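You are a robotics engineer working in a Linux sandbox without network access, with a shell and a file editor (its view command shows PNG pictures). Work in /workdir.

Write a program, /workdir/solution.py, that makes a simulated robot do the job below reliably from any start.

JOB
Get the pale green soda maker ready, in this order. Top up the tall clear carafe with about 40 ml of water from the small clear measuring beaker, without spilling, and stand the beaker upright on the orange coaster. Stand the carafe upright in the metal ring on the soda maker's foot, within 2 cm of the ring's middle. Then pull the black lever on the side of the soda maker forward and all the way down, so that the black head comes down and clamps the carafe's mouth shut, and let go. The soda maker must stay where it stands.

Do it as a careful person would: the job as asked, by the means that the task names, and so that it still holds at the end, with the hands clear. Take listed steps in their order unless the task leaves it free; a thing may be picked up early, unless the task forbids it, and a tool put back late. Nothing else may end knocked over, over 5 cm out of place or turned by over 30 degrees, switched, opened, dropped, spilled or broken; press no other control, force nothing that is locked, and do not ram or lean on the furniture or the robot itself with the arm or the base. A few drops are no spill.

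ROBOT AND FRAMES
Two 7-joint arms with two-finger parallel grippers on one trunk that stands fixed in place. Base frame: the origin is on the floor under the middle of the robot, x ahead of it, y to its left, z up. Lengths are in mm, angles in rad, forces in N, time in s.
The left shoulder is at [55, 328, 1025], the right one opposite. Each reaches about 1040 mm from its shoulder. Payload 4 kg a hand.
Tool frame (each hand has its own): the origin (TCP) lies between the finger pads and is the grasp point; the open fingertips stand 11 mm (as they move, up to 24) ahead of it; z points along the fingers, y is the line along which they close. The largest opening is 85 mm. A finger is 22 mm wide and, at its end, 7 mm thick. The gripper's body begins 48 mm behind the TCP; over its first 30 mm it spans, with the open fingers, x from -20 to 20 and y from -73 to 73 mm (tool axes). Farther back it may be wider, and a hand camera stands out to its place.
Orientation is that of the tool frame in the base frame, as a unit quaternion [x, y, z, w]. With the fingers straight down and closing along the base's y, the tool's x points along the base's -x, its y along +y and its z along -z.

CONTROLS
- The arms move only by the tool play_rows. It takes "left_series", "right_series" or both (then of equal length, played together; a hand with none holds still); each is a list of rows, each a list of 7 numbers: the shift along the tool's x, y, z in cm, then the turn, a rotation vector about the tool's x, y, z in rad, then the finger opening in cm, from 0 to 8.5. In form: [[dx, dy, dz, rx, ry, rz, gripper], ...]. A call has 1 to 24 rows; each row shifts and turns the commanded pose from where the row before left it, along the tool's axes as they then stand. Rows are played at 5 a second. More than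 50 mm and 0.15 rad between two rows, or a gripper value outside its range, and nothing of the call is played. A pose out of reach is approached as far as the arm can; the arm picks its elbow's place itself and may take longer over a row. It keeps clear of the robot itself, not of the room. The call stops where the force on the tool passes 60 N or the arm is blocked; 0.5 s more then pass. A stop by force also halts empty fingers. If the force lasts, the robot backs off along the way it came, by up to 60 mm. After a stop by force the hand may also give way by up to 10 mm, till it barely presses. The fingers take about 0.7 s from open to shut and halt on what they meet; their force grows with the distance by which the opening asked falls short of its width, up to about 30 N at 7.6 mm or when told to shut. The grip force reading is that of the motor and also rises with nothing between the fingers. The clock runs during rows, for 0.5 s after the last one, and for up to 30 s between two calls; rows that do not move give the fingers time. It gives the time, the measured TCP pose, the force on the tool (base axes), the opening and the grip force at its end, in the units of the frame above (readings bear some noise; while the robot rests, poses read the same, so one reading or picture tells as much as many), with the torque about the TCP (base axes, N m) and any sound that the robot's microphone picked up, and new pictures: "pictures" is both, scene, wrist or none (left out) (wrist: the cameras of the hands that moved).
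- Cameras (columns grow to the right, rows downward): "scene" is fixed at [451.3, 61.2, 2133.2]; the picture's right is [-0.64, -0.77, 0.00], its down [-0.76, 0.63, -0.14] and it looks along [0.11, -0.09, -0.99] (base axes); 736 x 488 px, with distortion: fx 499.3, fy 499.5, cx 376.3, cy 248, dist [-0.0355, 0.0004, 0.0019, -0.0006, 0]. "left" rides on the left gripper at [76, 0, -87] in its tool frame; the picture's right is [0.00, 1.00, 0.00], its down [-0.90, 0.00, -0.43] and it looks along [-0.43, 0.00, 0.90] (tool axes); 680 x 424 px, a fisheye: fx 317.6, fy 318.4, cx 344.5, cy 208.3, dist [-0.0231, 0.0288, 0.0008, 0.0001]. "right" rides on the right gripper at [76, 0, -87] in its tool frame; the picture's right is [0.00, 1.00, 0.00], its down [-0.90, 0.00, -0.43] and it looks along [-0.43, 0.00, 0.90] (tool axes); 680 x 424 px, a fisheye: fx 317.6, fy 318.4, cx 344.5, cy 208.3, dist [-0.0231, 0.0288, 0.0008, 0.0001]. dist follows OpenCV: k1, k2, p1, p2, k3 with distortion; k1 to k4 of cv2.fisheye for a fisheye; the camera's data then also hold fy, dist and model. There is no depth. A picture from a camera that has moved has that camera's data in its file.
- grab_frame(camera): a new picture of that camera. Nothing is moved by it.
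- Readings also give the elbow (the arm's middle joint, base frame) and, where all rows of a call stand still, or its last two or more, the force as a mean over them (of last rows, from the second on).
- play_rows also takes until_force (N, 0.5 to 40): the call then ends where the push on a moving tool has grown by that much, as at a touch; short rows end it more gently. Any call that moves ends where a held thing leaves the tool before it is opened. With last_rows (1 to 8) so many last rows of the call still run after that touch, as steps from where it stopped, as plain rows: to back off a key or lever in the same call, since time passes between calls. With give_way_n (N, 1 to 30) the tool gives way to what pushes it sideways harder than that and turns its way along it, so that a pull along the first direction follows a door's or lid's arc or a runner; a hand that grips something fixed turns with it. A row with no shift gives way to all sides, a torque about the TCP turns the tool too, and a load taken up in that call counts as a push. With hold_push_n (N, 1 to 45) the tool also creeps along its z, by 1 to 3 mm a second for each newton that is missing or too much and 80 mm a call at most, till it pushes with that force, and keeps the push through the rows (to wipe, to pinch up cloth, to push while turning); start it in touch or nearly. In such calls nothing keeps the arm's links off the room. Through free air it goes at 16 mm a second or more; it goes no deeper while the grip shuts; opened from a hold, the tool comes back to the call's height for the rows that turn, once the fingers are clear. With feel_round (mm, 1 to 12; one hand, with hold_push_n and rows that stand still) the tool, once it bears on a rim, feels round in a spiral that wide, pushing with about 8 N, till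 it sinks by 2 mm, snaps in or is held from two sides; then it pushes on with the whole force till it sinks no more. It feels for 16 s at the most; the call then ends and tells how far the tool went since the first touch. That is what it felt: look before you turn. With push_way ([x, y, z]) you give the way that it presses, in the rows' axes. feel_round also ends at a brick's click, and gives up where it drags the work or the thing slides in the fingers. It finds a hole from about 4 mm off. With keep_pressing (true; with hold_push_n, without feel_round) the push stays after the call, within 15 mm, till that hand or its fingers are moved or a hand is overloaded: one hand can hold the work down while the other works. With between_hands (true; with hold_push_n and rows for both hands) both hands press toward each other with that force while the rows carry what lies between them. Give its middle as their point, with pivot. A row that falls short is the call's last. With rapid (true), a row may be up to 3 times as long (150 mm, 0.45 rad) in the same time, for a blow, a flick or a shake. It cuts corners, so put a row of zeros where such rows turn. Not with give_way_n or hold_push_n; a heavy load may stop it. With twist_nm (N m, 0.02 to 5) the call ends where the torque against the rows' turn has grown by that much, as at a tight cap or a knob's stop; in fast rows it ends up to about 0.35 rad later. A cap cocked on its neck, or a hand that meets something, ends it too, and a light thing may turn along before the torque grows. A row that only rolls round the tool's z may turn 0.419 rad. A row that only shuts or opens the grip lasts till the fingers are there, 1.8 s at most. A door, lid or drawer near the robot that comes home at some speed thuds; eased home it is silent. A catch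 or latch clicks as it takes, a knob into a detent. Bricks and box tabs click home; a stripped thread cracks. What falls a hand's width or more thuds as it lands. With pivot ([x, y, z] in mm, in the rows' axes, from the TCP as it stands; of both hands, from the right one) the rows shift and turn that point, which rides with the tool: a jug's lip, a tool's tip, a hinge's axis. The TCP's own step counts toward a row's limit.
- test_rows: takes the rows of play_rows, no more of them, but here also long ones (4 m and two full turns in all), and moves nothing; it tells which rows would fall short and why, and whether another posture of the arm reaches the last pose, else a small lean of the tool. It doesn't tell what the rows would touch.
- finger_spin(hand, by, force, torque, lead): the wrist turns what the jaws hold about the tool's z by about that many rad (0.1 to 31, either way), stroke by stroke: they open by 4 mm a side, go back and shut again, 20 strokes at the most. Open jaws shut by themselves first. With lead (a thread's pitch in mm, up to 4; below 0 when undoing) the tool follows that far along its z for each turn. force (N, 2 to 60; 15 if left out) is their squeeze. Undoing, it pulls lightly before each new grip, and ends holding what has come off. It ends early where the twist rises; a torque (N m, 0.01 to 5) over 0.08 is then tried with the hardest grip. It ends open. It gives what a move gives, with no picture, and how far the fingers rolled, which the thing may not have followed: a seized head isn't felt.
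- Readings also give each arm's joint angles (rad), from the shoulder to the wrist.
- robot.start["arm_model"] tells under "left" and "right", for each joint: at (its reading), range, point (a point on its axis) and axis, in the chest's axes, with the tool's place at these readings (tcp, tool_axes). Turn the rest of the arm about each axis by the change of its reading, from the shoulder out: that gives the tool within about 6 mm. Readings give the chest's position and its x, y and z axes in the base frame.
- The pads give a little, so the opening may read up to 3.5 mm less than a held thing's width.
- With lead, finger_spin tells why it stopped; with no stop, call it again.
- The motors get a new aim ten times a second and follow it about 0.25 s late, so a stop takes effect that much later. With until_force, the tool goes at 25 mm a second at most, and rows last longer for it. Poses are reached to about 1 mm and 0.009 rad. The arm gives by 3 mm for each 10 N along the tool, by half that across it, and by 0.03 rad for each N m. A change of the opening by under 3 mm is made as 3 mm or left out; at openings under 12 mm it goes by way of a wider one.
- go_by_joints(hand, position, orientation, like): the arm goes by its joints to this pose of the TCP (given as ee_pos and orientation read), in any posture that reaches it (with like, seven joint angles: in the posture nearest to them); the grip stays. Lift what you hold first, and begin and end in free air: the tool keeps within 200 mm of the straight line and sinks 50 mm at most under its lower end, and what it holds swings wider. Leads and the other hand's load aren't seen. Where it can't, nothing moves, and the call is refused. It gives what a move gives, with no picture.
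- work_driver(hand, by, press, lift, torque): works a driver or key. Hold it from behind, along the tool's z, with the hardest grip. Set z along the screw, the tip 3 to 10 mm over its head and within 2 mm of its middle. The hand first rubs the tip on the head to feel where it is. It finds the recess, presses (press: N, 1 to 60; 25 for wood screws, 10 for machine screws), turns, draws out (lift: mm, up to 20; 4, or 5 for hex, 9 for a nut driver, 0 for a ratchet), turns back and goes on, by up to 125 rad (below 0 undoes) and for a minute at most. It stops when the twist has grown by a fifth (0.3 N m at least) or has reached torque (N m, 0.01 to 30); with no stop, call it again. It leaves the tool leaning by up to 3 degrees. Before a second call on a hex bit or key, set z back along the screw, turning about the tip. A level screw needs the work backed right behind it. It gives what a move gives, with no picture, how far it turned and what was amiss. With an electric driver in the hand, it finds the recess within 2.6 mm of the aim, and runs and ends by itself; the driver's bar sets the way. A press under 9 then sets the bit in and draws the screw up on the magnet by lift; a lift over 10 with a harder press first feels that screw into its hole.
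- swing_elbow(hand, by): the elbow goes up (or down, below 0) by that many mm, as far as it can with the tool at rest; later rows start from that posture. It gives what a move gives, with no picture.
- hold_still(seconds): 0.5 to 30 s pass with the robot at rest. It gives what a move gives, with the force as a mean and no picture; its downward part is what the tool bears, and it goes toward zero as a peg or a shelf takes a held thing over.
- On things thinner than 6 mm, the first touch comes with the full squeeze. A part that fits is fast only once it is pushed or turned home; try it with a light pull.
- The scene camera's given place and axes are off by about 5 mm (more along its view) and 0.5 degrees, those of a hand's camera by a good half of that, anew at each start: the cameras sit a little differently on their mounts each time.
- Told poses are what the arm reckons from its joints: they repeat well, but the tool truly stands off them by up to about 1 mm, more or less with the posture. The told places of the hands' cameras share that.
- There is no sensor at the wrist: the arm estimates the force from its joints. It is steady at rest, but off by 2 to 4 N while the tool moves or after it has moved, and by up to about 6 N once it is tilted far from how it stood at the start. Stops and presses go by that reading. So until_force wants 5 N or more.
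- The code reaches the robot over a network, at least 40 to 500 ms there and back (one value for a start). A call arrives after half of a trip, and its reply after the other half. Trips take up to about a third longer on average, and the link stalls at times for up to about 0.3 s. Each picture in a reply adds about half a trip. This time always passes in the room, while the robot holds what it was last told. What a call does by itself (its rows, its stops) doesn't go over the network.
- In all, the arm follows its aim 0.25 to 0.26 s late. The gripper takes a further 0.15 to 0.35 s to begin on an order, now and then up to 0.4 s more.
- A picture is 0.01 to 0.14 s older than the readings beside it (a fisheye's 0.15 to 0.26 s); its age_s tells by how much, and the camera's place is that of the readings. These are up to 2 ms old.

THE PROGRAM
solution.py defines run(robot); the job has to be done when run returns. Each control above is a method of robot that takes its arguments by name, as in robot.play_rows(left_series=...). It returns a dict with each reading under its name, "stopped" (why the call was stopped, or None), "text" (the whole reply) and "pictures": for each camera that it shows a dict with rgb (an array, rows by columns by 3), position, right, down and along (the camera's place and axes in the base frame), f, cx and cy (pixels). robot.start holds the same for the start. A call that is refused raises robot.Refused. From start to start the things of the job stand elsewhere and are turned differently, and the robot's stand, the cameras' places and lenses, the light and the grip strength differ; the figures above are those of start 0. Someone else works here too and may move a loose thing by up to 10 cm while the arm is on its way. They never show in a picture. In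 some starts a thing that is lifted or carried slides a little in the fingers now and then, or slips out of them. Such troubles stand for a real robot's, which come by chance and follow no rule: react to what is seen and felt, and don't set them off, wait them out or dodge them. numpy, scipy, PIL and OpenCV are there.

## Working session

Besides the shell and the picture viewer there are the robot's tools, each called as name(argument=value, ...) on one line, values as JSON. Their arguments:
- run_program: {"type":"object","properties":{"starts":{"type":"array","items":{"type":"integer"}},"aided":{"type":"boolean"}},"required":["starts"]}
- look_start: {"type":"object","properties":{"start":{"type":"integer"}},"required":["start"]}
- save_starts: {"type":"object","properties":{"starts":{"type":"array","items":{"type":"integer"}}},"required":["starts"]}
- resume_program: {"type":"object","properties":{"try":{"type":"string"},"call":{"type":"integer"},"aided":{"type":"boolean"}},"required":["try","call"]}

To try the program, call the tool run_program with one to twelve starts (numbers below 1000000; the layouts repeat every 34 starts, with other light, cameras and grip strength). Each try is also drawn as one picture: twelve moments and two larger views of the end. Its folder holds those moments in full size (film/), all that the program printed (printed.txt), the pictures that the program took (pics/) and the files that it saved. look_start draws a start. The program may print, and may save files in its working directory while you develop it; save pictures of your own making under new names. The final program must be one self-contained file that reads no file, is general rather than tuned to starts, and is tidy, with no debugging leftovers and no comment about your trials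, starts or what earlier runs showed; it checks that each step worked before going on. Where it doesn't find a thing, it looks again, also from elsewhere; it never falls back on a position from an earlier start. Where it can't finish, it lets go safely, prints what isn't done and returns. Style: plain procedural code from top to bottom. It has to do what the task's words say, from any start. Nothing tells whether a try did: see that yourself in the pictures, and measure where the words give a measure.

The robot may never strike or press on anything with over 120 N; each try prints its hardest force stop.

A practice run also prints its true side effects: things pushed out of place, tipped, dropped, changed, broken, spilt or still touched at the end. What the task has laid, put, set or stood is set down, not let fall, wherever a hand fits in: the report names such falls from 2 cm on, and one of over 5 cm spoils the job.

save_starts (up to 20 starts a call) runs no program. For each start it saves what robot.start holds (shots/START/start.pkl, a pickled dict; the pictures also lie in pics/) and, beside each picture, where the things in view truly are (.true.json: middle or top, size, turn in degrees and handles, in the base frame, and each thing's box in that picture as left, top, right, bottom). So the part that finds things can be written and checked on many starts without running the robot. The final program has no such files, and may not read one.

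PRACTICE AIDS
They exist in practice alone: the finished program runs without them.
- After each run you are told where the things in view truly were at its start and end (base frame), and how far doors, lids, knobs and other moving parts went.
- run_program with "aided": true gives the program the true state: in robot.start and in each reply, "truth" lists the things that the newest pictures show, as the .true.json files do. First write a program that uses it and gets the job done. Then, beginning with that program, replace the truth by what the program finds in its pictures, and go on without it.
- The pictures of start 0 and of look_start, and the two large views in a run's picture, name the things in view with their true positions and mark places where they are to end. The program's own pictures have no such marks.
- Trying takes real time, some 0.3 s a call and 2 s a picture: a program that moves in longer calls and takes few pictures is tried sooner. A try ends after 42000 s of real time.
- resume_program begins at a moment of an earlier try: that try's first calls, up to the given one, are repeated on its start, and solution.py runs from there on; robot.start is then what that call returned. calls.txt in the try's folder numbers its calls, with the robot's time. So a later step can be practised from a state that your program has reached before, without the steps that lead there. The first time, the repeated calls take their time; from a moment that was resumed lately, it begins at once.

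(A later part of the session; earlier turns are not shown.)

```bash
cd /workdir && cat src/p1_motion.py
```

```text
"""Tops up the carafe from the beaker, stands both in their places and clamps the soda maker.

Lengths are in mm, angles in rad, poses are 4 x 4 matrices in the base frame.
"""
from types import SimpleNamespace

import cv2
import numpy as np
from scipy import ndimage, optimize, spatial
from scipy.spatial.transform import Rotation

DEG = np.pi / 180
UP = np.array([0.0, 0.0, 1.0])
COUNTER = 910.0
SHOULDER, WRIST = np.array([55.0, 328, 1025]), 320.0
WANTED_ML, ENOUGH_ML = 40.0, 34.0

# Shapes, each in its own frame on the counter. Cylinders are (x, y, radius, bottom, top).
# The beaker's x points to its spout; the soda maker's points from the ring to the column.
BEAKER_TOP, BEAKER_FLOOR, SPOUT = 70.0, 5.0, 33.0
CARAFE_TOP, NECK = 194.0, 173.0
COASTER_TOP, FOOT_TOP, HEAD_TRAVEL = 6.0, 16.0, 53.3
LEVER_PIVOT = np.array([15.0, -56.0, 322.0])
SOLIDS = {
    'beaker': [(0, 0, 26, 0, 70), (27, 0, 6, 58, 70), (-33, 0, 7, 12, 66), (-46, 0, 7, 12, 66), (-58, 0, 7, 12, 66)],
    'carafe': [(0, 0, 39, 0, 135), (0, 0, 34, 135, 160), (0, 0, 28.5, 160, 194)],
    'coaster': [(0, 0, 48, 0, 6)],
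    'maker': [(-10, 0, 65, 0, 24), (45, 0, 63, 0, 16), (100, 0, 63, 0, 16), (107, 0, 44, 0, 352),
              (0, 0, 42, 298, 352), (40, 0, 42, 298, 352), (80, 0, 42, 298, 352), (0, 0, 33, 256, 298),
              (25, 0, 19, 352, 372), (15, -56, 11, 312, 412), (-25, -56, 11, 312, 340), (-60, -56, 15, 312, 340)],
}
# Boxes of the hand behind its fingers, in the tool frame: x from, x to, half width, z from, z to.
HAND_BOXES = [(-18, 18, 40, -100, -48), (-56, -37, 18, -120, -84), (65, 100, 15, -115, -84),
              (36, 75, 46, -168, -140)]

MAP_CORNER, MAP_CELL, MAP_SIZE = np.array([-150.0, -750, COUNTER + 5]), 10.0, (130, 150, 70)
MAP_GRID = MAP_CORNER[:, None, None, None] + MAP_CELL * np.indices(MAP_SIZE)
LEAST_ROOM = 5.0

OPENING = {'beaker': 70.0, 'carafe': 85.0}
LIFT, OVER_RING = 25.0, 37.0
READY_TILT, LEVER_DOWN = 24 * DEG, 80 * DEG
ML_PER_MM = 1.85
# The height of the water that stays in the beaker, and the tilt in degrees that leaves it there.
TILT_FOR_LEVEL = [(8, 82), (13, 75.5), (16, 72), (18.7, 69), (22.3, 66), (26, 62.5), (33, 55)]

S = SimpleNamespace()
RANDOM = np.random.default_rng(0)


class Trouble(Exception):
    """A step did not work, or things are not as they were."""


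class NoRoom(Trouble):
    """The map leaves the hand no room for a step."""


# ---------------------------------------------------------------- poses

def turn(vector):
    return cv2.Rodrigues(np.array(vector, float))[0]


def turn_between(a, b):
    """The rotation vector that takes pose a to pose b, in a's axes."""
    return Rotation.from_matrix(a[:3, :3].T @ b[:3, :3]).as_rotvec()


def frame(position=(0, 0, 0), rotation=np.eye(3)):
    pose = np.eye(4)
    pose[:3, :3], pose[:3, 3] = rotation, position
    return pose


def carry(pose, points):
    return np.asarray(points, float) @ pose[:3, :3].T + pose[:3, 3]


def heading(azimuth):
    return np.array([np.cos(azimuth), np.sin(azimuth), 0.0])


def azimuth_of(vector):
    return np.arctan2(vector[1], vector[0])


def standing(x, y, yaw=0.0, z=COUNTER):
    return frame([x, y, z], turn(yaw * UP))


def lean_of(pose):
    return np.arccos(min(pose[2, 2], 1.0))


def pointing(position, azimuth, pitch, roll=0.0):
    """The tool pose with its fingers pitched down along an azimuth and its camera on top."""
    return frame(position, turn(azimuth * UP) @ turn([0, pitch + np.pi / 2, 0]) @ turn([0, 0, np.pi + roll]))


def looking(eye, target):
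    """The tool pose whose camera is at eye and looks at target."""
    way = np.subtract(target, eye)
    pitch = np.arctan2(-way[2], np.hypot(way[0], way[1])) - 0.444
    return pointing(eye, azimuth_of(way), pitch) @ frame([-76, 0, 87])


def raised(pose, by):
    return frame(by * UP) @ pose


def drawn_back(pose, by):
    return pose @ frame([0, 0, -by])


def stood_off(pose):
    """The pose behind and above a grip, from where the hand comes in and to where it leaves."""
    return raised(drawn_back(pose, 42), 53)


def steps(a, b, shift, angle=0.1):
    """Evenly spaced poses after a, up to b."""
    way, spin = b[:3, 3] - a[:3, 3], turn_between(a, b)
    count = int(np.ceil(max(np.linalg.norm(way) / shift, np.linalg.norm(spin) / angle, 1e-6)))
    return [frame(a[:3, 3] + way * k / count, a[:3, :3] @ turn(spin * k / count)) for k in range(1, count + 1)]


# ---------------------------------------------------------------- the arms

def note(reply):
    S.now.update(reply)
    return reply


def wait(seconds):
    note(S.robot.hold_still(seconds=seconds))
    check_hold()


def tool(hand):
    return frame(S.now[hand + '_ee_pos'], Rotation.from_quat(S.now[hand + '_orientation']).as_matrix())


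def joints(hand):
    return np.array(S.now[hand + '_joint angles'])


def forward(hand, q):
    """The tool pose, and a point on each joint's axis with that axis, at the joint angles q."""
    model = S.robot.start['arm_model'][hand]
    rotation, shift = np.eye(3), np.array(S.robot.start['chest position'])
    points, axes = [], []
    for point, axis, change in zip(np.array(model['point']), np.array(model['axis']), q - np.array(model['at'])):
        points.append(rotation @ point + shift)
        axes.append(rotation @ axis)
        rotation = rotation @ turn(axis * change)
        shift = points[-1] - rotation @ point
    pose = frame(rotation @ model['tcp'] + shift, rotation @ np.transpose(model['tool_axes']))
    return pose, np.array(points), np.array(axes)


def posture(hand, pose, near=None):
    """Joint angles for a pose, or None: those nearest to near, or else with the elbow upright."""
    low, high = (np.array(S.robot.start['arm_model'][hand]['range']) + [0.06, -0.06]).T
    side = 1 if hand == 'left' else -1
    wrist = carry(pose, [0, 0, -WRIST])
    inward = np.clip(-side * azimuth_of(wrist - SHOULDER * [1, side, 1]), -1.3, 1.3)
    q = np.array([inward, 0.1, 0, 1.7, 0, 0.3, 0]) if near is None else near
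    for count in range(45):
        reached, points, axes = forward(hand, q)
        there = carry(reached, [0, 0, -WRIST])
        miss = np.r_[(wrist - there) / 300, reached[:3, :3] @ turn_between(reached, pose)]
        settling = near is None and count < 25
        if np.linalg.norm(miss) < 0.003 and not settling:
            return q
        jacobian = np.r_[np.cross(axes, there - points).T / 300, axes.T]
        if settling and count < 12:
            jacobian[3:, :4] = 0
        pull = settling * np.array([0, 0, 0.03, 0, 0.004, 0, 0.001])
        change = np.linalg.solve(jacobian.T @ jacobian + np.diag(pull + 0.003), jacobian.T @ miss - pull * q)
        q = q + change * 0.4 / max(np.abs(change).max(), 0.4)
        if settling and count > 8 and 2 * abs(q[4]) + abs(q[6]) > 1.5 * np.pi:
            q[4:] = q[4] - np.pi * np.sign(q[4]), -q[5], q[6] - np.pi * np.sign(q[6])
        q = np.clip(q, low, high)
    return None


def reaches(hand, poses):
    """Whether the arm can run through these poses in rows, clear of things and with its elbow upright."""
    q = None
    for pose in poses[:1] + [pose for a, b in zip(poses, poses[1:]) for pose in steps(a, b, 30)]:
        last, q = q, posture(hand, pose, q)
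        if q is None or abs(q[2]) > 0.9 or not 0.3 < q[3] < 2.42 or distance(arm_points(hand, q)[:18]).min() < 60:
            return False
        if last is not None and np.abs(q - last).max() > 0.3:
            return False
    return True


def play(hand, poses, **options):
    """Plays a row for each pose, or more for a long step; tells whether all of them ran without a stop."""
    poses = [pose for a, b in zip([S.aim[hand]] + poses, poses) for pose in steps(a, b, 45, 0.14)]
    for first in range(0, len(poses), 24):
        rows = []
        for pose in poses[first:first + 24]:
            last = S.aim[hand]
            shift = last[:3, :3].T @ (pose[:3, 3] - last[:3, 3]) / 10
            rows.append([*shift.tolist(), *turn_between(last, pose).tolist(), S.opening[hand] / 10])
            S.aim[hand] = pose
        reply = note(S.robot.play_rows(**{hand + '_series': rows}, **options))
        if reply['stopped'] or np.linalg.norm(tool(hand)[:3, 3] - S.aim[hand][:3, 3]) > 12:
            S.aim[hand] = tool(hand)
            check_hold()
            return False
    check_hold()
    return True


def slide(hand, pose, shift=15, **options):
    """Moves the tool straight to a pose; tells whether it got there without a stop."""
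    return play(hand, steps(S.aim[hand], pose, shift, 0.08), **options)


def set_fingers(hand, opening):
    """Opens or shuts the fingers and returns the gap between them."""
    S.opening[hand] = float(opening)
    play(hand, [S.aim[hand]] * 2)
    return S.now[hand + '_finger_gap']


def held_pose():
    return tool('left') @ S.in_hand


def ground(name, places):
    """The height on which a thing stands at these places."""
    base, top = {'beaker': ('coaster', COASTER_TOP), 'carafe': ('maker', FOOT_TOP)}.get(name, (name, 0))
    return COUNTER + (top and top * (np.linalg.norm(places[..., :2] - S.at[base][:2, 3], axis=-1) < 40))


def release():
    """Notes that what was held now stands under the hand, and returns its name."""
    name, pose, S.held = S.held, held_pose(), None
    S.at[name] = standing(*pose[:2, 3], azimuth_of(pose[:3, 0]), ground(name, pose[:3, 3]))
    return name


def check_hold():
    if S.held and (S.now['left_finger_gap'] < 40 or S.now['left_grasp_force'] < 5):
        raise Trouble(f'the {release()} slipped out of the fingers')


# ---------------------------------------------------------------- keeping clear

def box_points(x_from, x_to, y_from, y_to, z_from, z_to):
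    spans = [np.linspace(a, b, int((b - a) / 14) + 2) for a, b in ((x_from, x_to), (y_from, y_to), (z_from, z_to))]
    return np.stack(np.meshgrid(*spans), -1).reshape(-1, 3)


def circle(radius, z, count=24, start=0.0, end=2 * np.pi):
    angle = start + (np.arange(count) + 0.5) / count * (end - start)
    return np.stack([radius * np.cos(angle), radius * np.sin(angle), z + 0 * angle], -1)


def hand_points(opening):
    finger = np.r_[box_points(-11, 11, opening / 2, opening / 2 + 12, -20, 19),
                   box_points(-17, 17, opening / 2 + 8, opening / 2 + 33, -40, -21),
                   box_points(-17, 17, 54, max(66, opening / 2 + 35), -84, -45)]
    wrist = [circle(38 if z > -260 else 50, z, 14) for z in range(-100, -370, -20)]
    boxes = [box_points(a, b, -half, half, c, d) for a, b, half, c, d in HAND_BOXES]
    return np.concatenate([finger, finger * [1, -1, 1], *wrist, *boxes])


def solid_points(name):
    return np.concatenate([circle(radius, z, int(radius / 2) + 3) + [x, y, 0]
                           for x, y, radius, bottom, top in SOLIDS[name]
                           for z in np.linspace(bottom, top, int((top - bottom) / 14) + 2)])


def laden(name, in_hand):
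    """The points of the left hand with a thing in it."""
    return np.r_[hand_points(54), carry(in_hand, solid_points(name))]


def gap_to(name, pose, points):
    """How far each point is from a thing of the job."""
    x, y, radius, bottom, top = np.array(SOLIDS[name], float).T[..., None]
    px, py, pz = carry(np.linalg.inv(pose), points).T
    out, over = np.hypot(px - x, py - y) - radius, np.maximum(bottom - pz, pz - top)
    return (np.hypot(np.maximum(out, 0), np.maximum(over, 0)) + np.minimum(np.maximum(out, over), 0)).min(0)


def set_map(full):
    """Notes for each cell how far it is from the full ones and from the robot's post and head."""
    x, y, z = MAP_GRID
    full = full | (x < -15) & (abs(y) < 50) | (x < 45) & (abs(y) < 120) & (z > 1420)
    S.map = MAP_CELL * (ndimage.distance_transform_edt(~full) - (ndimage.distance_transform_edt(full) - 1).clip(0)) - 1


def map_cells(points):
    return tuple(np.clip(np.rint((points - MAP_CORNER) / MAP_CELL).astype(int), 0, np.array(MAP_SIZE) - 1).T)


def distance(points, without=()):
    """How far each point is from the things of the job and from the other things on the counter."""
    return np.min([S.map[map_cells(points)]] + [gap_to(name, pose, points) for name, pose in S.at.items()
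                                                if name not in without and name != S.held], 0)


def room(poses, body, without=()):
    """The least clearance of a body, given as points, at these poses; gives up where it is too small."""
    least = np.inf
    for pose in poses[::-1]:
        if least > LEAST_ROOM:
            least = min(least, distance(carry(pose, body), without).min())
    return least


def arm_points(hand, q):
    """Points along the middle of the upper arm, the forearm and the wrist."""
    pose, points, _ = forward(hand, q)
    corners = [points[1], points[3], points[5], carry(pose, [0, 0, -100])]
    return np.concatenate([np.linspace(a, b, 9) for a, b in zip(corners, corners[1:])])


def way_room(hand, way, body, lean_limit, needed):
    """The least clearance on a way by the joints, through these postures; gives up below needed.

    Near its ends the way may be as tight as they are.
    """
    other = 'right' if hand == 'left' else 'left'
    other_hand, other_arm = carry(tool(other), hand_points(85)[::12]), arm_points(other, joints(other))

    def placed(q):
        pose, arm = forward(hand, q)[0], arm_points(hand, q)
        points = carry(pose, body)
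        return pose, points, min(distance(points).min(), distance(arm[:18]).min() - 55, points[:, 2].min() - COUNTER,
                                 np.linalg.norm(points[::9, None] - other_hand, axis=2).min() - 30,
                                 np.linalg.norm(points[::9, None] - other_arm, axis=2).min() - 70,
                                 np.linalg.norm(arm[:, None] - other_arm, axis=2).min() - 120)

    ends = [placed(way[0]), placed(way[-1])]
    least, points = np.inf, ends[0][1]
    for a, b in zip(way, way[1:]):
        stride = 0.07 / (np.abs(b - a).max() + 1e-6)
        share, step = 0.0, stride / 5
        while share < 1 and least > needed:
            share, last = min(share + step, 1), points
            pose, points, clearance = placed(a + (b - a) * share)
            if hand == 'left' and S.held and lean_of(pose @ S.in_hand) > lean_limit:
                return -np.inf
            if all(clearance < tight - 3 + 0.1 * np.linalg.norm(points - there, axis=1).max()
                   for _, there, tight in ends):
                least = min(least, clearance)
            step = min(stride, step * max(clearance, 10) / (np.linalg.norm(points - last, axis=1).max() + 1e-6))
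    return least


def route(hand, goal):
    """Postures that lead to the goal pose, by way of others where that gives more room or keeps a load upright."""
    start, end = joints(hand), posture(hand, goal)
    if end is None:
        raise Trouble('a pose is out of reach')
    loaded = hand == 'left' and S.held
    body = laden(S.held, S.in_hand) if loaded else hand_points(S.now[hand + '_finger_gap'])
    lean_limit = max(lean_of(goal @ S.in_hand), lean_of(held_pose()), 8 * DEG) + 2 * DEG if loaded else np.pi
    best, best_room = [end], way_room(hand, [start, end], body, lean_limit, 0)
    for count in range(500):
        if best_room > max(25 - count / 15, LEAST_ROOM):
            return best
        vias, bulge = [], (RANDOM.normal(size=3) * [1, 1, 0.5] + [-0.5, 0, 0.7]) * min(30 + count, 120)
        for share in np.linspace(0, 1, 3 + count % 4)[1:-1]:
            near = start + (end - start) * np.r_[[share] * 6, np.clip(RANDOM.normal(share, count / 400), 0, 1)]
            via = frame(bulge * np.sqrt(np.sin(share * np.pi)) + RANDOM.normal(size=3) * 15) @ forward(hand, near)[0]
            if loaded:
                via[:3, :3] = turn(np.cross((via @ S.in_hand)[:3, 2], UP) * RANDOM.uniform(0.65, 1)) @ via[:3, :3]
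            vias.append(posture(hand, via, near))
        if all(q is not None and abs(q[2]) < 0.9 for q in vias):
            least = way_room(hand, [start, *vias, end], body, lean_limit, max(best_room, 0))
            if least > best_room:
                best, best_room = vias + [end], least
    raise NoRoom('there is no clear way for the hand')


def hop(hand, q):
    """Goes by the joints to q, in halves where the tool would swing wide or the arm finds no way."""
    way = np.linspace(joints(hand), q, 9)
    places = np.array([forward(hand, part)[0][:3, 3] for part in way])
    wide = np.linalg.norm(places - np.linspace(places[0], places[-1], 9), axis=1).max()
    if wide < 130 and places[:, 2].min() > min(places[0, 2], places[-1, 2]) - 30:
        pose = forward(hand, q)[0]
        try:
            reply = note(S.robot.go_by_joints(hand=hand, position=pose[:3, 3].tolist(), like=q.tolist(),
                                              orientation=Rotation.from_matrix(pose[:3, :3]).as_quat().tolist()))
        except S.robot.Refused as refusal:
            if np.abs(q - way[0]).max() < 0.15:
                raise Trouble(f'the arm finds no way: {refusal}')
        else:
            S.aim[hand] = tool(hand) if reply['stopped'] else pose
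            check_hold()
            if reply['stopped']:
                raise Trouble('the arm was stopped on its way: ' + reply['stopped'])
            return
    hop(hand, way[4])
    hop(hand, q)


def travel(hand, goal):
    """Takes the tool through free air to the goal pose."""
    for q in route(hand, goal):
        hop(hand, q)
```

```bash
cd /workdir && cat src/p2_vision.py
```

```text
# ---------------------------------------------------------------- outlines

def edge(points, radius=0.0, near_side=False):
    """The pieces of a line as pairs of (x, y, z, radius, near_side).

    With a radius, the line is the middle of something round, whose edge shows to one side of it.
    With near_side, it runs round an upright wall and shows only where that faces the camera.
    """
    points = np.c_[points, np.broadcast_to(radius, len(points)), np.full(len(points), near_side)]
    along = np.r_[0, np.cumsum(np.linalg.norm(np.diff(points[:, :3], axis=0), axis=1))]
    marks = np.linspace(0, along[-1], int(along[-1] / 3) + 2)
    even = np.stack([np.interp(marks, along, part) for part in points.T], -1)
    return np.stack([even[:-1], even[1:]], 1)


def tube(points, radius):
    return np.r_[edge(points, radius), edge(points, -np.array(radius))]


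def arc(radius, z, start=0, end=360, x=0, y=0):
    return circle(radius, z, 200, start * DEG, end * DEG) + [x, y, 0]


def sides(profile, x=0.0):
    """The outline of an upright round thing, from pairs of height and radius."""
    return tube([[x, 0, z] for z, _ in profile], [radius for _, radius in profile])


LEVER = tube([[0, 0, 30], [0, 0, 88]], 6.3)
HEAD = np.r_[sides([(264, 30.8), (279, 30.8)]), edge(arc(31, 263.2), 0, True), edge(arc(31, 278.4), 0, True),
             edge(arc(30, 281.5)), edge(arc(12, 298), 0, True)]
# What looks the same from all round, and what shows how a thing is turned.
ROUND = {
    'beaker': np.r_[edge(arc(24, 70, 40, 320)), edge(arc(26, 70, 40, 320)), sides([(4, 26), (70, 26)]),
                    edge(arc(26, 1), 0, True)],
    'carafe': np.r_[edge(arc(25.2, 194)), edge(arc(28.1, 194)), edge(arc(39.2, 5), 0, True),
                    sides([(6, 39.2), (122, 39.2), (145, 34), (165, 27.5), (192, 27.8)])],
    'coaster': edge(arc(44.8, 3.4), -3.4),
    'maker': np.r_[tube(arc(47, 20.3), 4.6), sides([(264, 30.8), (279, 30.8)])],
}
MOUTH = ROUND['carafe'][ROUND['carafe'][:, 0, 2] > 160]
TURNED = {
    'beaker': np.r_[tube([[-27, 0, 60], [-48, 0, 60], [-56, 0, 56], [-59, 0, 48], [-59, 0, 28], [-52, 0, 19],
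                          [-27, 0, 17]], 5.5),
                    tube([[19.2, -16, 70], [30, -4, 70], [31.6, 0, 70], [30, 4, 70], [19.2, 16, 70]], 0.9)],
    'maker': np.r_[sides([(30, 43.5), (250, 43.5)], 107), LEVER + [*LEVER_PIVOT, 0, 0],
                   edge(np.r_[[[100, 51.5, 9]], arc(30, 9, 90, 180, -28, 21.5),
                              arc(30, 9, 180, 270, -28, -21.5), [[100, -51.5, 9]]], -11.6)],
}
FINGERS = np.concatenate([edge(np.array(line) * [1, side, 1]) for side in (1, -1) for line in (
    [[10.5, 44.4, -26], [10.5, 44.4, 10.5]], [[10.5, 49.6, -26], [10.5, 49.6, 10.5]],
    [[10.5, 44.4, -26], [10.5, 49.6, -26]], [[10.5, 43, 10.5], [10.5, 49.6, 10.5]],
    [[10.5, 42.5, 10.5], [-10.7, 42.5, 10.5]], [[-10.7, 42.5, 10.5], [-10.7, 42.5, -26]])])


def outline(name):
    return np.r_[ROUND[name], TURNED[name]] if name in TURNED else ROUND[name]


# ---------------------------------------------------------------- pictures

def project(view, points):
    """The pixels at which points appear."""
    x, y, z = np.moveaxis((points - view.pose[:3, 3]) @ view.pose[:3, :3], -1, 0)
    k = view.lens['dist']
    if view.lens['model'] == 'fisheye':
        off_axis = np.hypot(x, y) + 1e-9
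        angle = np.minimum(np.arctan2(off_axis, z), 1.6)
        scale = angle * np.polyval([k[3], k[2], k[1], k[0], 1], angle ** 2) / off_axis
        u, v = x * scale, y * scale
    else:
        x, y = x / z, y / z
        square = x * x + y * y
        scale = np.polyval([k[4], k[1], k[0], 1], square) + 2 * (k[2] * y + k[3] * x)
        u, v = x * scale + k[3] * square, y * scale + k[2] * square
    return np.stack([view.lens['cx'] + view.lens['f'] * u, view.lens['cy'] + view.lens['fy'] * v], -1)


def sample(image, pixels):
    """The values of an image at these pixels, and zero outside it."""
    flat = pixels.reshape(-1, 2).astype(np.float32)
    table = np.resize(flat, (len(flat) // 1024 + 1, 1024, 2))
    values = cv2.remap(image, table, None, cv2.INTER_LINEAR)
    return values.reshape(-1, *image.shape[2:])[:len(flat)].reshape(pixels.shape[:-1] + image.shape[2:])


def nudge(change):
    """The pose for a small shift and turn."""
    return frame(change[:3], turn(change[3:6]))


def covered(view, bodies):
    """The part of a picture that these convex bodies, each given as points, cover."""
    mask = np.zeros(view.grey.shape, np.uint8)
    for points in bodies:
        ahead = points[(points - view.pose[:3, 3]) @ view.pose[:3, 2] > 5]
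        if len(ahead):
            cv2.fillConvexPoly(mask, cv2.convexHull(np.int32(project(view, ahead))), 1)
    return mask > 0


def robot_parts(hand, seen_by):
    """The parts of a hand and its arm that a camera may see."""
    half = S.now[hand + '_finger_gap'] / 2
    finger = [box_points(-12, 12, half - 1, half + 10, -34, 26 - half ** 2 / 140),
              box_points(-20, 20, half - 8, half + 31, -60, -13 - half ** 2 / 140),
              box_points(-22, 22, 0, 72, -90, -56)]
    if hand == seen_by:
        return [carry(tool(hand), part * [1, side, 1]) for part in finger for side in (1, -1)]
    ball = np.r_[circle(65, 0, 8), circle(42, 50, 6), circle(42, -50, 6)]
    return [carry(tool(hand), hand_points(2 * half))] + [ball + point for point in arm_points(hand, joints(hand))]


def solid_parts(name, pose):
    return [carry(pose, np.r_[circle(radius + 3, bottom), circle(radius + 3, top)] + [x, y, 0])
            for x, y, radius, bottom, top in SOLIDS[name]]


def look(*cameras):
    """New views from these cameras, with the robot at rest."""
    wait(0.5)
    return [view_of(camera, S.robot.grab_frame(camera=camera)['pictures'][camera]) for camera in cameras]


def view_of(camera, picture):
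    """A picture with its camera's pose, the part not hidden by the robot or its load, and how the edges in it run."""
    told = frame(picture['position'], np.transpose([picture['right'], picture['down'], picture['along']]))
    view = SimpleNamespace(camera=camera, lens=picture, told=told, pose=told @ nudge(S.mount[camera]),
                           rgb=np.float32(picture['rgb']), grey=np.float32(picture['rgb']).mean(2))
    view.left, view.tool = tool('left'), tool('right' if camera == 'right' else 'left')
    rows, columns = np.indices(view.grey.shape)
    in_lens = np.hypot(columns - picture['cx'], rows - picture['cy']) < picture['f'] * 1.07
    load = solid_parts(S.held, held_pose()) if S.held else []
    view.clear = in_lens & ~covered(view, robot_parts('left', camera) + robot_parts('right', camera) + load)
    down, across = np.gradient(cv2.GaussianBlur(view.grey, None, 0.8))
    strength = cv2.GaussianBlur(across ** 2 + down ** 2, None, 2.5) + 2.0 ** 2
    view.edges = np.dstack([across ** 2 - down ** 2, 2 * across * down]) / strength[..., None]
    return view


def trace(view, pieces, pose):
    """The pixel in the middle of each piece of an outline, the way across it there, and its length in pixels.

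    The pose may be a stack of poses.
    """
    points = pieces[..., :3] @ np.swapaxes(pose[..., None, :3, :3], -1, -2) + pose[..., None, None, :3, 3]
    along, radius = points[..., 1:, :] - points[..., :1, :], pieces[..., 3:4]
    size = np.linalg.norm(along, axis=-1, keepdims=True)
    along, flare = along / size, np.diff(radius, axis=-2) / size
    rise = ((view.pose[:3, 3] - points) * along).sum(-1, keepdims=True)
    to_eye = view.pose[:3, 3] - points - rise * along
    away = np.linalg.norm(to_eye, axis=-1, keepdims=True)
    toward = np.clip((radius + flare * rise) / away, -1, 1)
    aside = np.cross(to_eye, along)
    ends = project(view, points + radius / away * (toward * to_eye + np.sqrt(1 - toward ** 2) * aside))
    shown = pieces[:, 0, 4] * (aside[..., 0, :] * pose[..., None, :3, 2]).sum(-1) >= 0
    run = ends[..., 1, :] - ends[..., 0, :]
    length = np.linalg.norm(run, axis=-1) + 1e-9
    return ends.mean(-2), run[..., ::-1] * [-1, 1] / length[..., None], length * shown


def edge_along(edges, pixels, across):
    """How strongly an edge runs through each pixel at right angles to across."""
    field, x, y = sample(edges, pixels), across[..., 0], across[..., 1]
    return field[..., 0] * (x * x - y * y) + field[..., 1] * 2 * x * y


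def in_sight(view, pieces, pixels):
    return sample(np.float32(view.clear | (pieces is FINGERS)), pixels)


def match(views, pieces, poses, blur=1.0):
    """For each pose, the mean edge strength along the outline, and the share of the outline that is in sight."""
    total, seen, whole = 0, 0, 0
    for view in views:
        pixels, across, length = trace(view, pieces, poses)
        weight = length * in_sight(view, pieces, pixels)
        total += (weight * edge_along(cv2.GaussianBlur(view.edges, None, blur), pixels, across)).sum(-1)
        seen, whole = seen + weight.sum(-1), whole + length.sum(-1)
    return total / (seen + 0.15 * whole), seen / whole


def settle(scene, spreads, reaches=(3, 2, 1.5, 1, 1)):
    """The changes, expected within these spreads, that lay outlines best on the edges in the pictures.

    scene(changes) lists a view, the pieces of an outline and their pose for everything that is to match.
    """
    spreads = np.array(spreads, float)
    found, offsets = np.zeros(len(spreads)), np.linspace(-3, 3, 25)
    for reach in reaches:
        parts = scene(found * spreads)
        traces = [trace(*part) for part in parts]
        across = np.concatenate([part[1] for part in traces])
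        pixels = np.concatenate([part[0] for part in traces])
        slopes = np.transpose([((np.concatenate([trace(*part)[0] for part in scene((found + step) * spreads)]) - pixels)
                                * across).sum(1) * 100 for step in np.eye(len(found)) / 100])
        ladder = reach * offsets[:, None]
        edges = np.concatenate([edge_along(view.edges, middle[:, None] + ladder * way[:, None], way[:, None])
                                for (view, _, _), (middle, way, _) in zip(parts, traces)]).clip(0) ** 2
        lengths = np.concatenate([length * in_sight(view, pieces, middle)
                                  for (view, pieces, _), (middle, _, length) in zip(parts, traces)])
        change = np.zeros(len(found))
        for _ in range(10):
            near = edges * np.exp(-0.5 * (offsets - slopes @ change[:, None] / reach) ** 2)
            share = lengths / 40 / (near.sum(1) + 2) / reach ** 2
            change = np.linalg.solve((slopes.T * share * near.sum(1)) @ slopes + np.eye(len(found)),
                                     slopes.T @ (share * (near @ offsets) * reach) - found)
        found += change
    return found * spreads


# ---------------------------------------------------------------- finding things

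def shifted(pose, change):
    """A standing pose, moved along the counter and turned."""
    return frame([*change[:2], 0]) @ pose @ frame(rotation=turn(change[2] * UP))


def orange_share(views, pose):
    red, green, blue = np.concatenate([sample(view.rgb, project(view, carry(pose, circle(35, 6)))) for view in views]).T
    return np.mean((red > 1.5 * green) & (green > 1.3 * blue))


def settled(views, pieces, pose):
    return shifted(pose, settle(lambda change: [(view, pieces, shifted(pose, change)) for view in views], [3, 3, 0.05]))


def fit(name, views, pose):
    """The standing pose near this one that fits the pictures best, and how well it does."""
    if name in TURNED:
        turns = pose @ np.array([standing(0, 0, yaw, 0) for yaw in np.arange(0, 360, 2) * DEG])
        pose = turns[match(views, TURNED[name], turns, 2)[0].argmax()]
    pose = settled(views, outline(name), pose)
    return pose, match(views, outline(name), pose)[0] * (name != 'coaster' or orange_share(views, pose) > 0.1)


def search(name, views, middle, reach):
    """The best fit of a thing within reach of a place."""
    offsets = np.arange(-reach, reach + 1, 5.0)
    poses = np.tile(frame(middle), (len(offsets), len(offsets), 1, 1))
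    poses[..., 0, 3] += offsets[:, None]
    poses[..., 1, 3] += offsets
    poses[..., 2, 3] = ground(name, poses[..., 3])
    scores = np.concatenate([match(views, ROUND[name][::5], rows, 2)[0] for rows in np.array_split(poses, reach // 20)])
    scores *= poses[..., 0, 3] > S.front
    peaks = (scores == ndimage.maximum_filter(scores, 5))
    likely = poses[peaks][np.argsort(-scores[peaks])[:8]]
    fits = [fit(name, views, pose) for pose in likely]
    S.dbg = fits
    return max(fits, key=lambda found: found[1])


def unmasked(views):
    """The views with nothing left out, for looking at what is held."""
    return [SimpleNamespace(**{**vars(view), 'clear': np.ones_like(view.clear)}) for view in views]


def fit_held(views):
    """How the held thing sits between the fingers, and how well that fits."""
    views, hand, pieces, shifts = unmasked(views), views[0].left, outline(S.held), np.arange(-18, 19, 1.5)
    sunk = LIFT / 2 * (S.held == 'carafe')
    grid = np.moveaxis(np.meshgrid(shifts - sunk, shifts, np.arange(-16, 17, 4) * DEG), 0, -1)
    slips = np.array([nudge([x, 0, z, 0, swing, 0]) for x, z, swing in grid.reshape(-1, 3)])
    scores = [match(views, pieces[::2], hand @ part @ S.in_hand, 1.5)[0] for part in np.split(slips, 5)]
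    scores = np.reshape(scores, grid.shape[:3]) - np.linalg.norm(grid / [300, 300, 2.5], axis=-1)
    peaks = np.flatnonzero(scores == ndimage.maximum_filter(scores, 3))
    fits = []
    for slip in [np.eye(4), *slips[peaks[np.argsort(-scores.flat[peaks])[:5]]]]:
        slip = nudge(settle(lambda change: [(view, pieces, hand @ nudge(change) @ slip @ S.in_hand) for view in views],
                            [1.5, 0.7, 1.5, 0.01, 0.015 * len(views), 0.015], (2, 1.5, 1, 1))) @ slip
        doubt = np.linalg.norm(np.r_[slip[:3, 3] / 300, slip[0, 2] / 2.5])
        fits.append((slip @ S.in_hand, match(views, pieces, hand @ slip @ S.in_hand)[0] - doubt))
    return max(fits, key=lambda found: found[1])


def find_mount(views):
    """Finds from the open fingers roughly how a hand's camera sits on its mount."""
    shifts = np.array([frame(shift) for shift in np.indices((19, 19, 19)).reshape(3, -1).T - 9.0])
    scores = sum(np.concatenate([match([view], FINGERS, view.told @ np.linalg.inv(view.told @ part) @ view.tool, 1.5)[0]
                                 for part in np.split(shifts, 19)]) for view in views)
    S.mount[views[0].camera] = np.r_[shifts[scores.argmax(), :3, 3], 0, 0, 0]
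    for view in views:
        view.pose = view.told @ shifts[scores.argmax()]


def calibrate(views):
    """Finds how the hands' cameras sit on their mounts, together with the places of the things found so far."""
    def scene(change):
        for view in views:
            view.pose = view.told @ nudge(S.mount[view.camera] + change[:12].reshape(2, 6)[int(view.camera == 'right')])
        return [(view, FINGERS, view.tool) for view in views] + [
            (view, outline(name), shifted(pose, change[12 + 3 * k:]))
            for view in views for k, (name, pose) in enumerate(S.at.items())]

    change = settle(scene, [2, 2, 2, 0.006, 0.006, 0.006] * 2 + [5, 5, 0.05] * len(S.at), (4, 3, 2, 1.5, 1, 1, 1))
    scene(change)
    S.at = {name: shifted(pose, change[12 + 3 * k:]) for k, (name, pose) in enumerate(S.at.items())}
    S.mount.update(left=S.mount['left'] + change[:6], right=S.mount['right'] + change[6:12])


# ---------------------------------------------------------------- the other things on the counter

def bare_counter(view, points):
    """What a view shows of these points on the counter.

    Returns where it shows bare counter, where it shows anything but the robot and the things of the job,
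    and where it shows the beaker or the carafe with nothing before it, how far away that is.
    """
    pixels = project(view, points)
    clear = sample(np.float32(view.clear), pixels) > 0.99
    behind = {name: sample(np.float32(covered(view, solid_parts(name, pose))), pixels) > 0.01
              for name, pose in S.at.items()}
    seen = clear & ~np.any(list(behind.values()), 0)
    colour = sample(cv2.GaussianBlur(view.rgb, None, 1), pixels)
    between = seen & np.any([np.linalg.norm(points - pose[:3, 3], axis=-1) < 130 for pose in S.at.values()], 0)
    ratio = (colour + 12) / (np.median(colour[between], 0) + 12)
    glass = np.max([behind[name] * np.float32(apart(S.at[name], view.pose)) for name in ('beaker', 'carafe')], 0)
    return (seen & (ratio.mean(-1) < 1.9) & (ratio.max(-1) < 1.3 * ratio.min(-1)), seen,
            glass * (clear & (ratio.mean(-1) < 3)))


def map_counter(views):
    """Maps how far each point is from the other things: what lies before bare counter or glass in a picture is air.

    Dark appliances pass for counter, so what stands at the back is taken to be a tall block that reaches to the wall.
    What ends the counter at a side is taken to stand out before it, and cupboards to hang over its back.
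    """
    cells, (x, y, z) = np.moveaxis(MAP_GRID, 0, -1), MAP_GRID
    plan = np.dstack([*(MAP_CORNER[:2, None, None] + np.indices(np.multiply(MAP_SIZE[:2], 4)) * MAP_CELL / 4)])
    bare, seen, glass = map(np.array, zip(*[bare_counter(view, np.insert(plan, 2, COUNTER, -1)) for view in views]))
    counter = ndimage.binary_opening((bare.sum(0) >= 2) & (bare.sum(0) > 0.35 * seen.sum(0)), iterations=2)
    parts = ndimage.label(counter)[0]
    counter = parts == np.bincount(parts[counter]).argmax()
    air = np.zeros(MAP_SIZE, bool)
    for view, depth, taken in zip(views, np.where(bare & counter, 2000, glass), seen & ~bare):
        depth *= ndimage.distance_transform_edt(~taken) * MAP_CELL / 4 > (18 if view.camera == 'scene' else 8)
        eye, depth = view.pose[:3, 3], ndimage.minimum_filter(depth, 2)
        for level in range(MAP_SIZE[2]):
            out = cells[:, :, level, :2] - eye[:2]
            behind = eye[:2] + out * (eye[2] - COUNTER) / max(eye[2] - z[0, 0, level], 1)
            free_for = sample(depth, (behind - MAP_CORNER[:2])[..., ::-1] * 4 / MAP_CELL)
            air[..., level] |= free_for > np.linalg.norm(out, axis=-1)

    S.front = front = np.percentile(plan[counter.argmax(0)[counter.sum(0) > 40], 0, 0], 25)
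    air |= x < front + 15
    for name, pose in S.at.items():
        around = np.linalg.norm(cells[:, :, 0] - pose[:3, 3], axis=-1) < 200
        air[around, :30] |= gap_to(name, pose, cells[around, :30].reshape(-1, 3)).reshape(-1, 30) < 12
    full = np.zeros(MAP_SIZE, bool)
    full[..., 0] = ndimage.binary_opening(~air[..., 0], np.ones((4, 4)), border_value=1)
    for level in range(1, MAP_SIZE[2]):
        full[..., level] = ~air[..., level] & ndimage.maximum_filter(full[..., level - 1], 3 if level < 10 else 1)
    appliances = (full & (x > front + 260) & (x < front + 420))[..., :12].any((0, 2), keepdims=True)
    full |= ndimage.maximum_filter(appliances, 3) & (x > front + 220) | (x > front + 280) & (z > COUNTER + 500)
    walls = (full & (x < front + 60) & (z > COUNTER + 450)).any((0, 2), keepdims=True)
    full |= ndimage.maximum_filter(walls, 3) & (x > front - 140)
    set_map(full)
    S.counter_places = cells[::2, ::2, 0][((x > front + 60) & (x < front + 260))[::2, ::2, 0]] - 5 * UP
    S.dbg = bare, seen, counter, full


# ---------------------------------------------------------------- the water and the lever

def water_level(views):
    """The height of the water in the held beaker, from views of its side; zero where no line stands out."""
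    heights, scores = np.arange(10, 62, 0.1), 0
    for view in unmasked(views):
        pose = view.left @ S.in_hand
        line = edge(arc(24.3, 0), 0, True)
        line[..., 2] = -(line[..., :2] @ pose[2, :2]) / pose[2, 2]
        scores += match([view], line, pose @ np.array([frame(height * UP) for height in heights]))[0] / len(views)
    S.dbg = heights, scores
    level = heights[scores.argmax()]
    return level * (scores.max() > max(scores[abs(heights - level) > 5].max(), 0) + 0.2)


def lever_angle(views):
    """How far the lever is down, as it and the head that it drives show."""
    angles = np.arange(0, 88) * DEG
    levers = S.at['maker'] @ np.array([frame(LEVER_PIVOT, turn([0, -angle, 0])) for angle in angles])
    heads = np.array([raised(S.at['maker'], -HEAD_TRAVEL * np.sin(1.06 * angle)) for angle in angles])
    return angles[(match(views, LEVER, levers)[0] + match(views, HEAD, heads)[0]).argmax()]


# ---------------------------------------------------------------- looking round

LOOKOUTS = [('left', (380, 130, 1330), (660, 70, 950)), ('left', (520, 190, 1340), (640, 130, 910)),
            ('left', (470, 450, 1330), (640, 130, 930)), ('left', (355, 330, 1335), (640, 80, 950)),
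            ('right', (400, -70, 1300), (660, 30, 980)), ('right', (520, -90, 1340), (640, -20, 910)),
            ('right', (355, -270, 1335), (640, 20, 950))]
PARKED = looking(*LOOKOUTS[-1][1:])
LEAST_SCORE = {'maker': 0.4, 'coaster': 0.5, 'carafe': 0.42, 'beaker': 0.33}


def survey(attempt):
    """Finds the things of the job from the lookouts, which differ a little at each attempt.

    The first time that all are found, it also calibrates the cameras and maps the counter.
    """
    views = []
    for hand, eye, target in LOOKOUTS:
        if hand == 'right' or not S.held:
            try:
                way = route(hand, looking(eye + min(attempt, 1) * 35 * heading(2.4 * attempt), target))
            except Trouble:
                continue
            for q in way:
                hop(hand, q)
            views += look(hand)
    if not views:
        raise Trouble('no lookout can be reached')
    first = not len(S.counter_places)
    for hand in {view.camera for view in views if first}:
        find_mount([view for view in views if view.camera == hand])
    for name in LEAST_SCORE:
        if name != S.held:
            pose, score = search(name, views, [660, 40, COUNTER], 350)
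            log('survey', name, pose, score, [found[1] for found in S.dbg])
            if score < LEAST_SCORE[name]:
                raise Trouble(f'the {name} was not found')
            S.at[name] = pose
            if first and name in ('coaster', 'beaker'):
                calibrate(views)
    if first:
        map_counter(views + [S.first_view] + look('scene'))


def apart(a, b):
    return np.linalg.norm(a[:2, 3] - b[:2, 3])


def check_things(wanted):
    """Places the wanted thing exactly, and checks that no other has been moved; returns the hands' views.

    The others may be hidden, so each of them gives rise to one more survey at the most.
    """
    views = look('left', 'right')
    for name, before in S.at.items():
        if name == wanted or name != S.held and name in S.watched:
            pose, score = fit(name, views, before)
            log('check', name + '*' * (name == wanted), pose, score, [])
            if score < LEAST_SCORE[name] + 0.1:
                other, other_score = search(name, views, before[:3, 3], 125)
                log('search', name + '*' * (name == wanted), other, other_score, [found[1] for found in S.dbg])
                if other_score > score + 0.15:
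                    pose, score = other, other_score
            if score > LEAST_SCORE[name] + 0.15 * (name != wanted) and apart(pose, before) > 10:
                S.at[name] = pose
                S.watched.discard(name)
                raise Trouble(f'the {name} has been moved')
            if name == wanted:
                if score < LEAST_SCORE[name] or name in TURNED and np.linalg.norm(turn_between(pose, before)) > 0.3:
                    raise Trouble(f'the {name} is not seen as it stood')
                S.at[name] = pose
    return views


def check_grip(views):
    """Finds how the held thing now sits between the fingers."""
    in_hand, score = fit_held(views)
    log('held', S.held, in_hand, score, [])
    if score > 0.25:
        S.in_hand = in_hand
```

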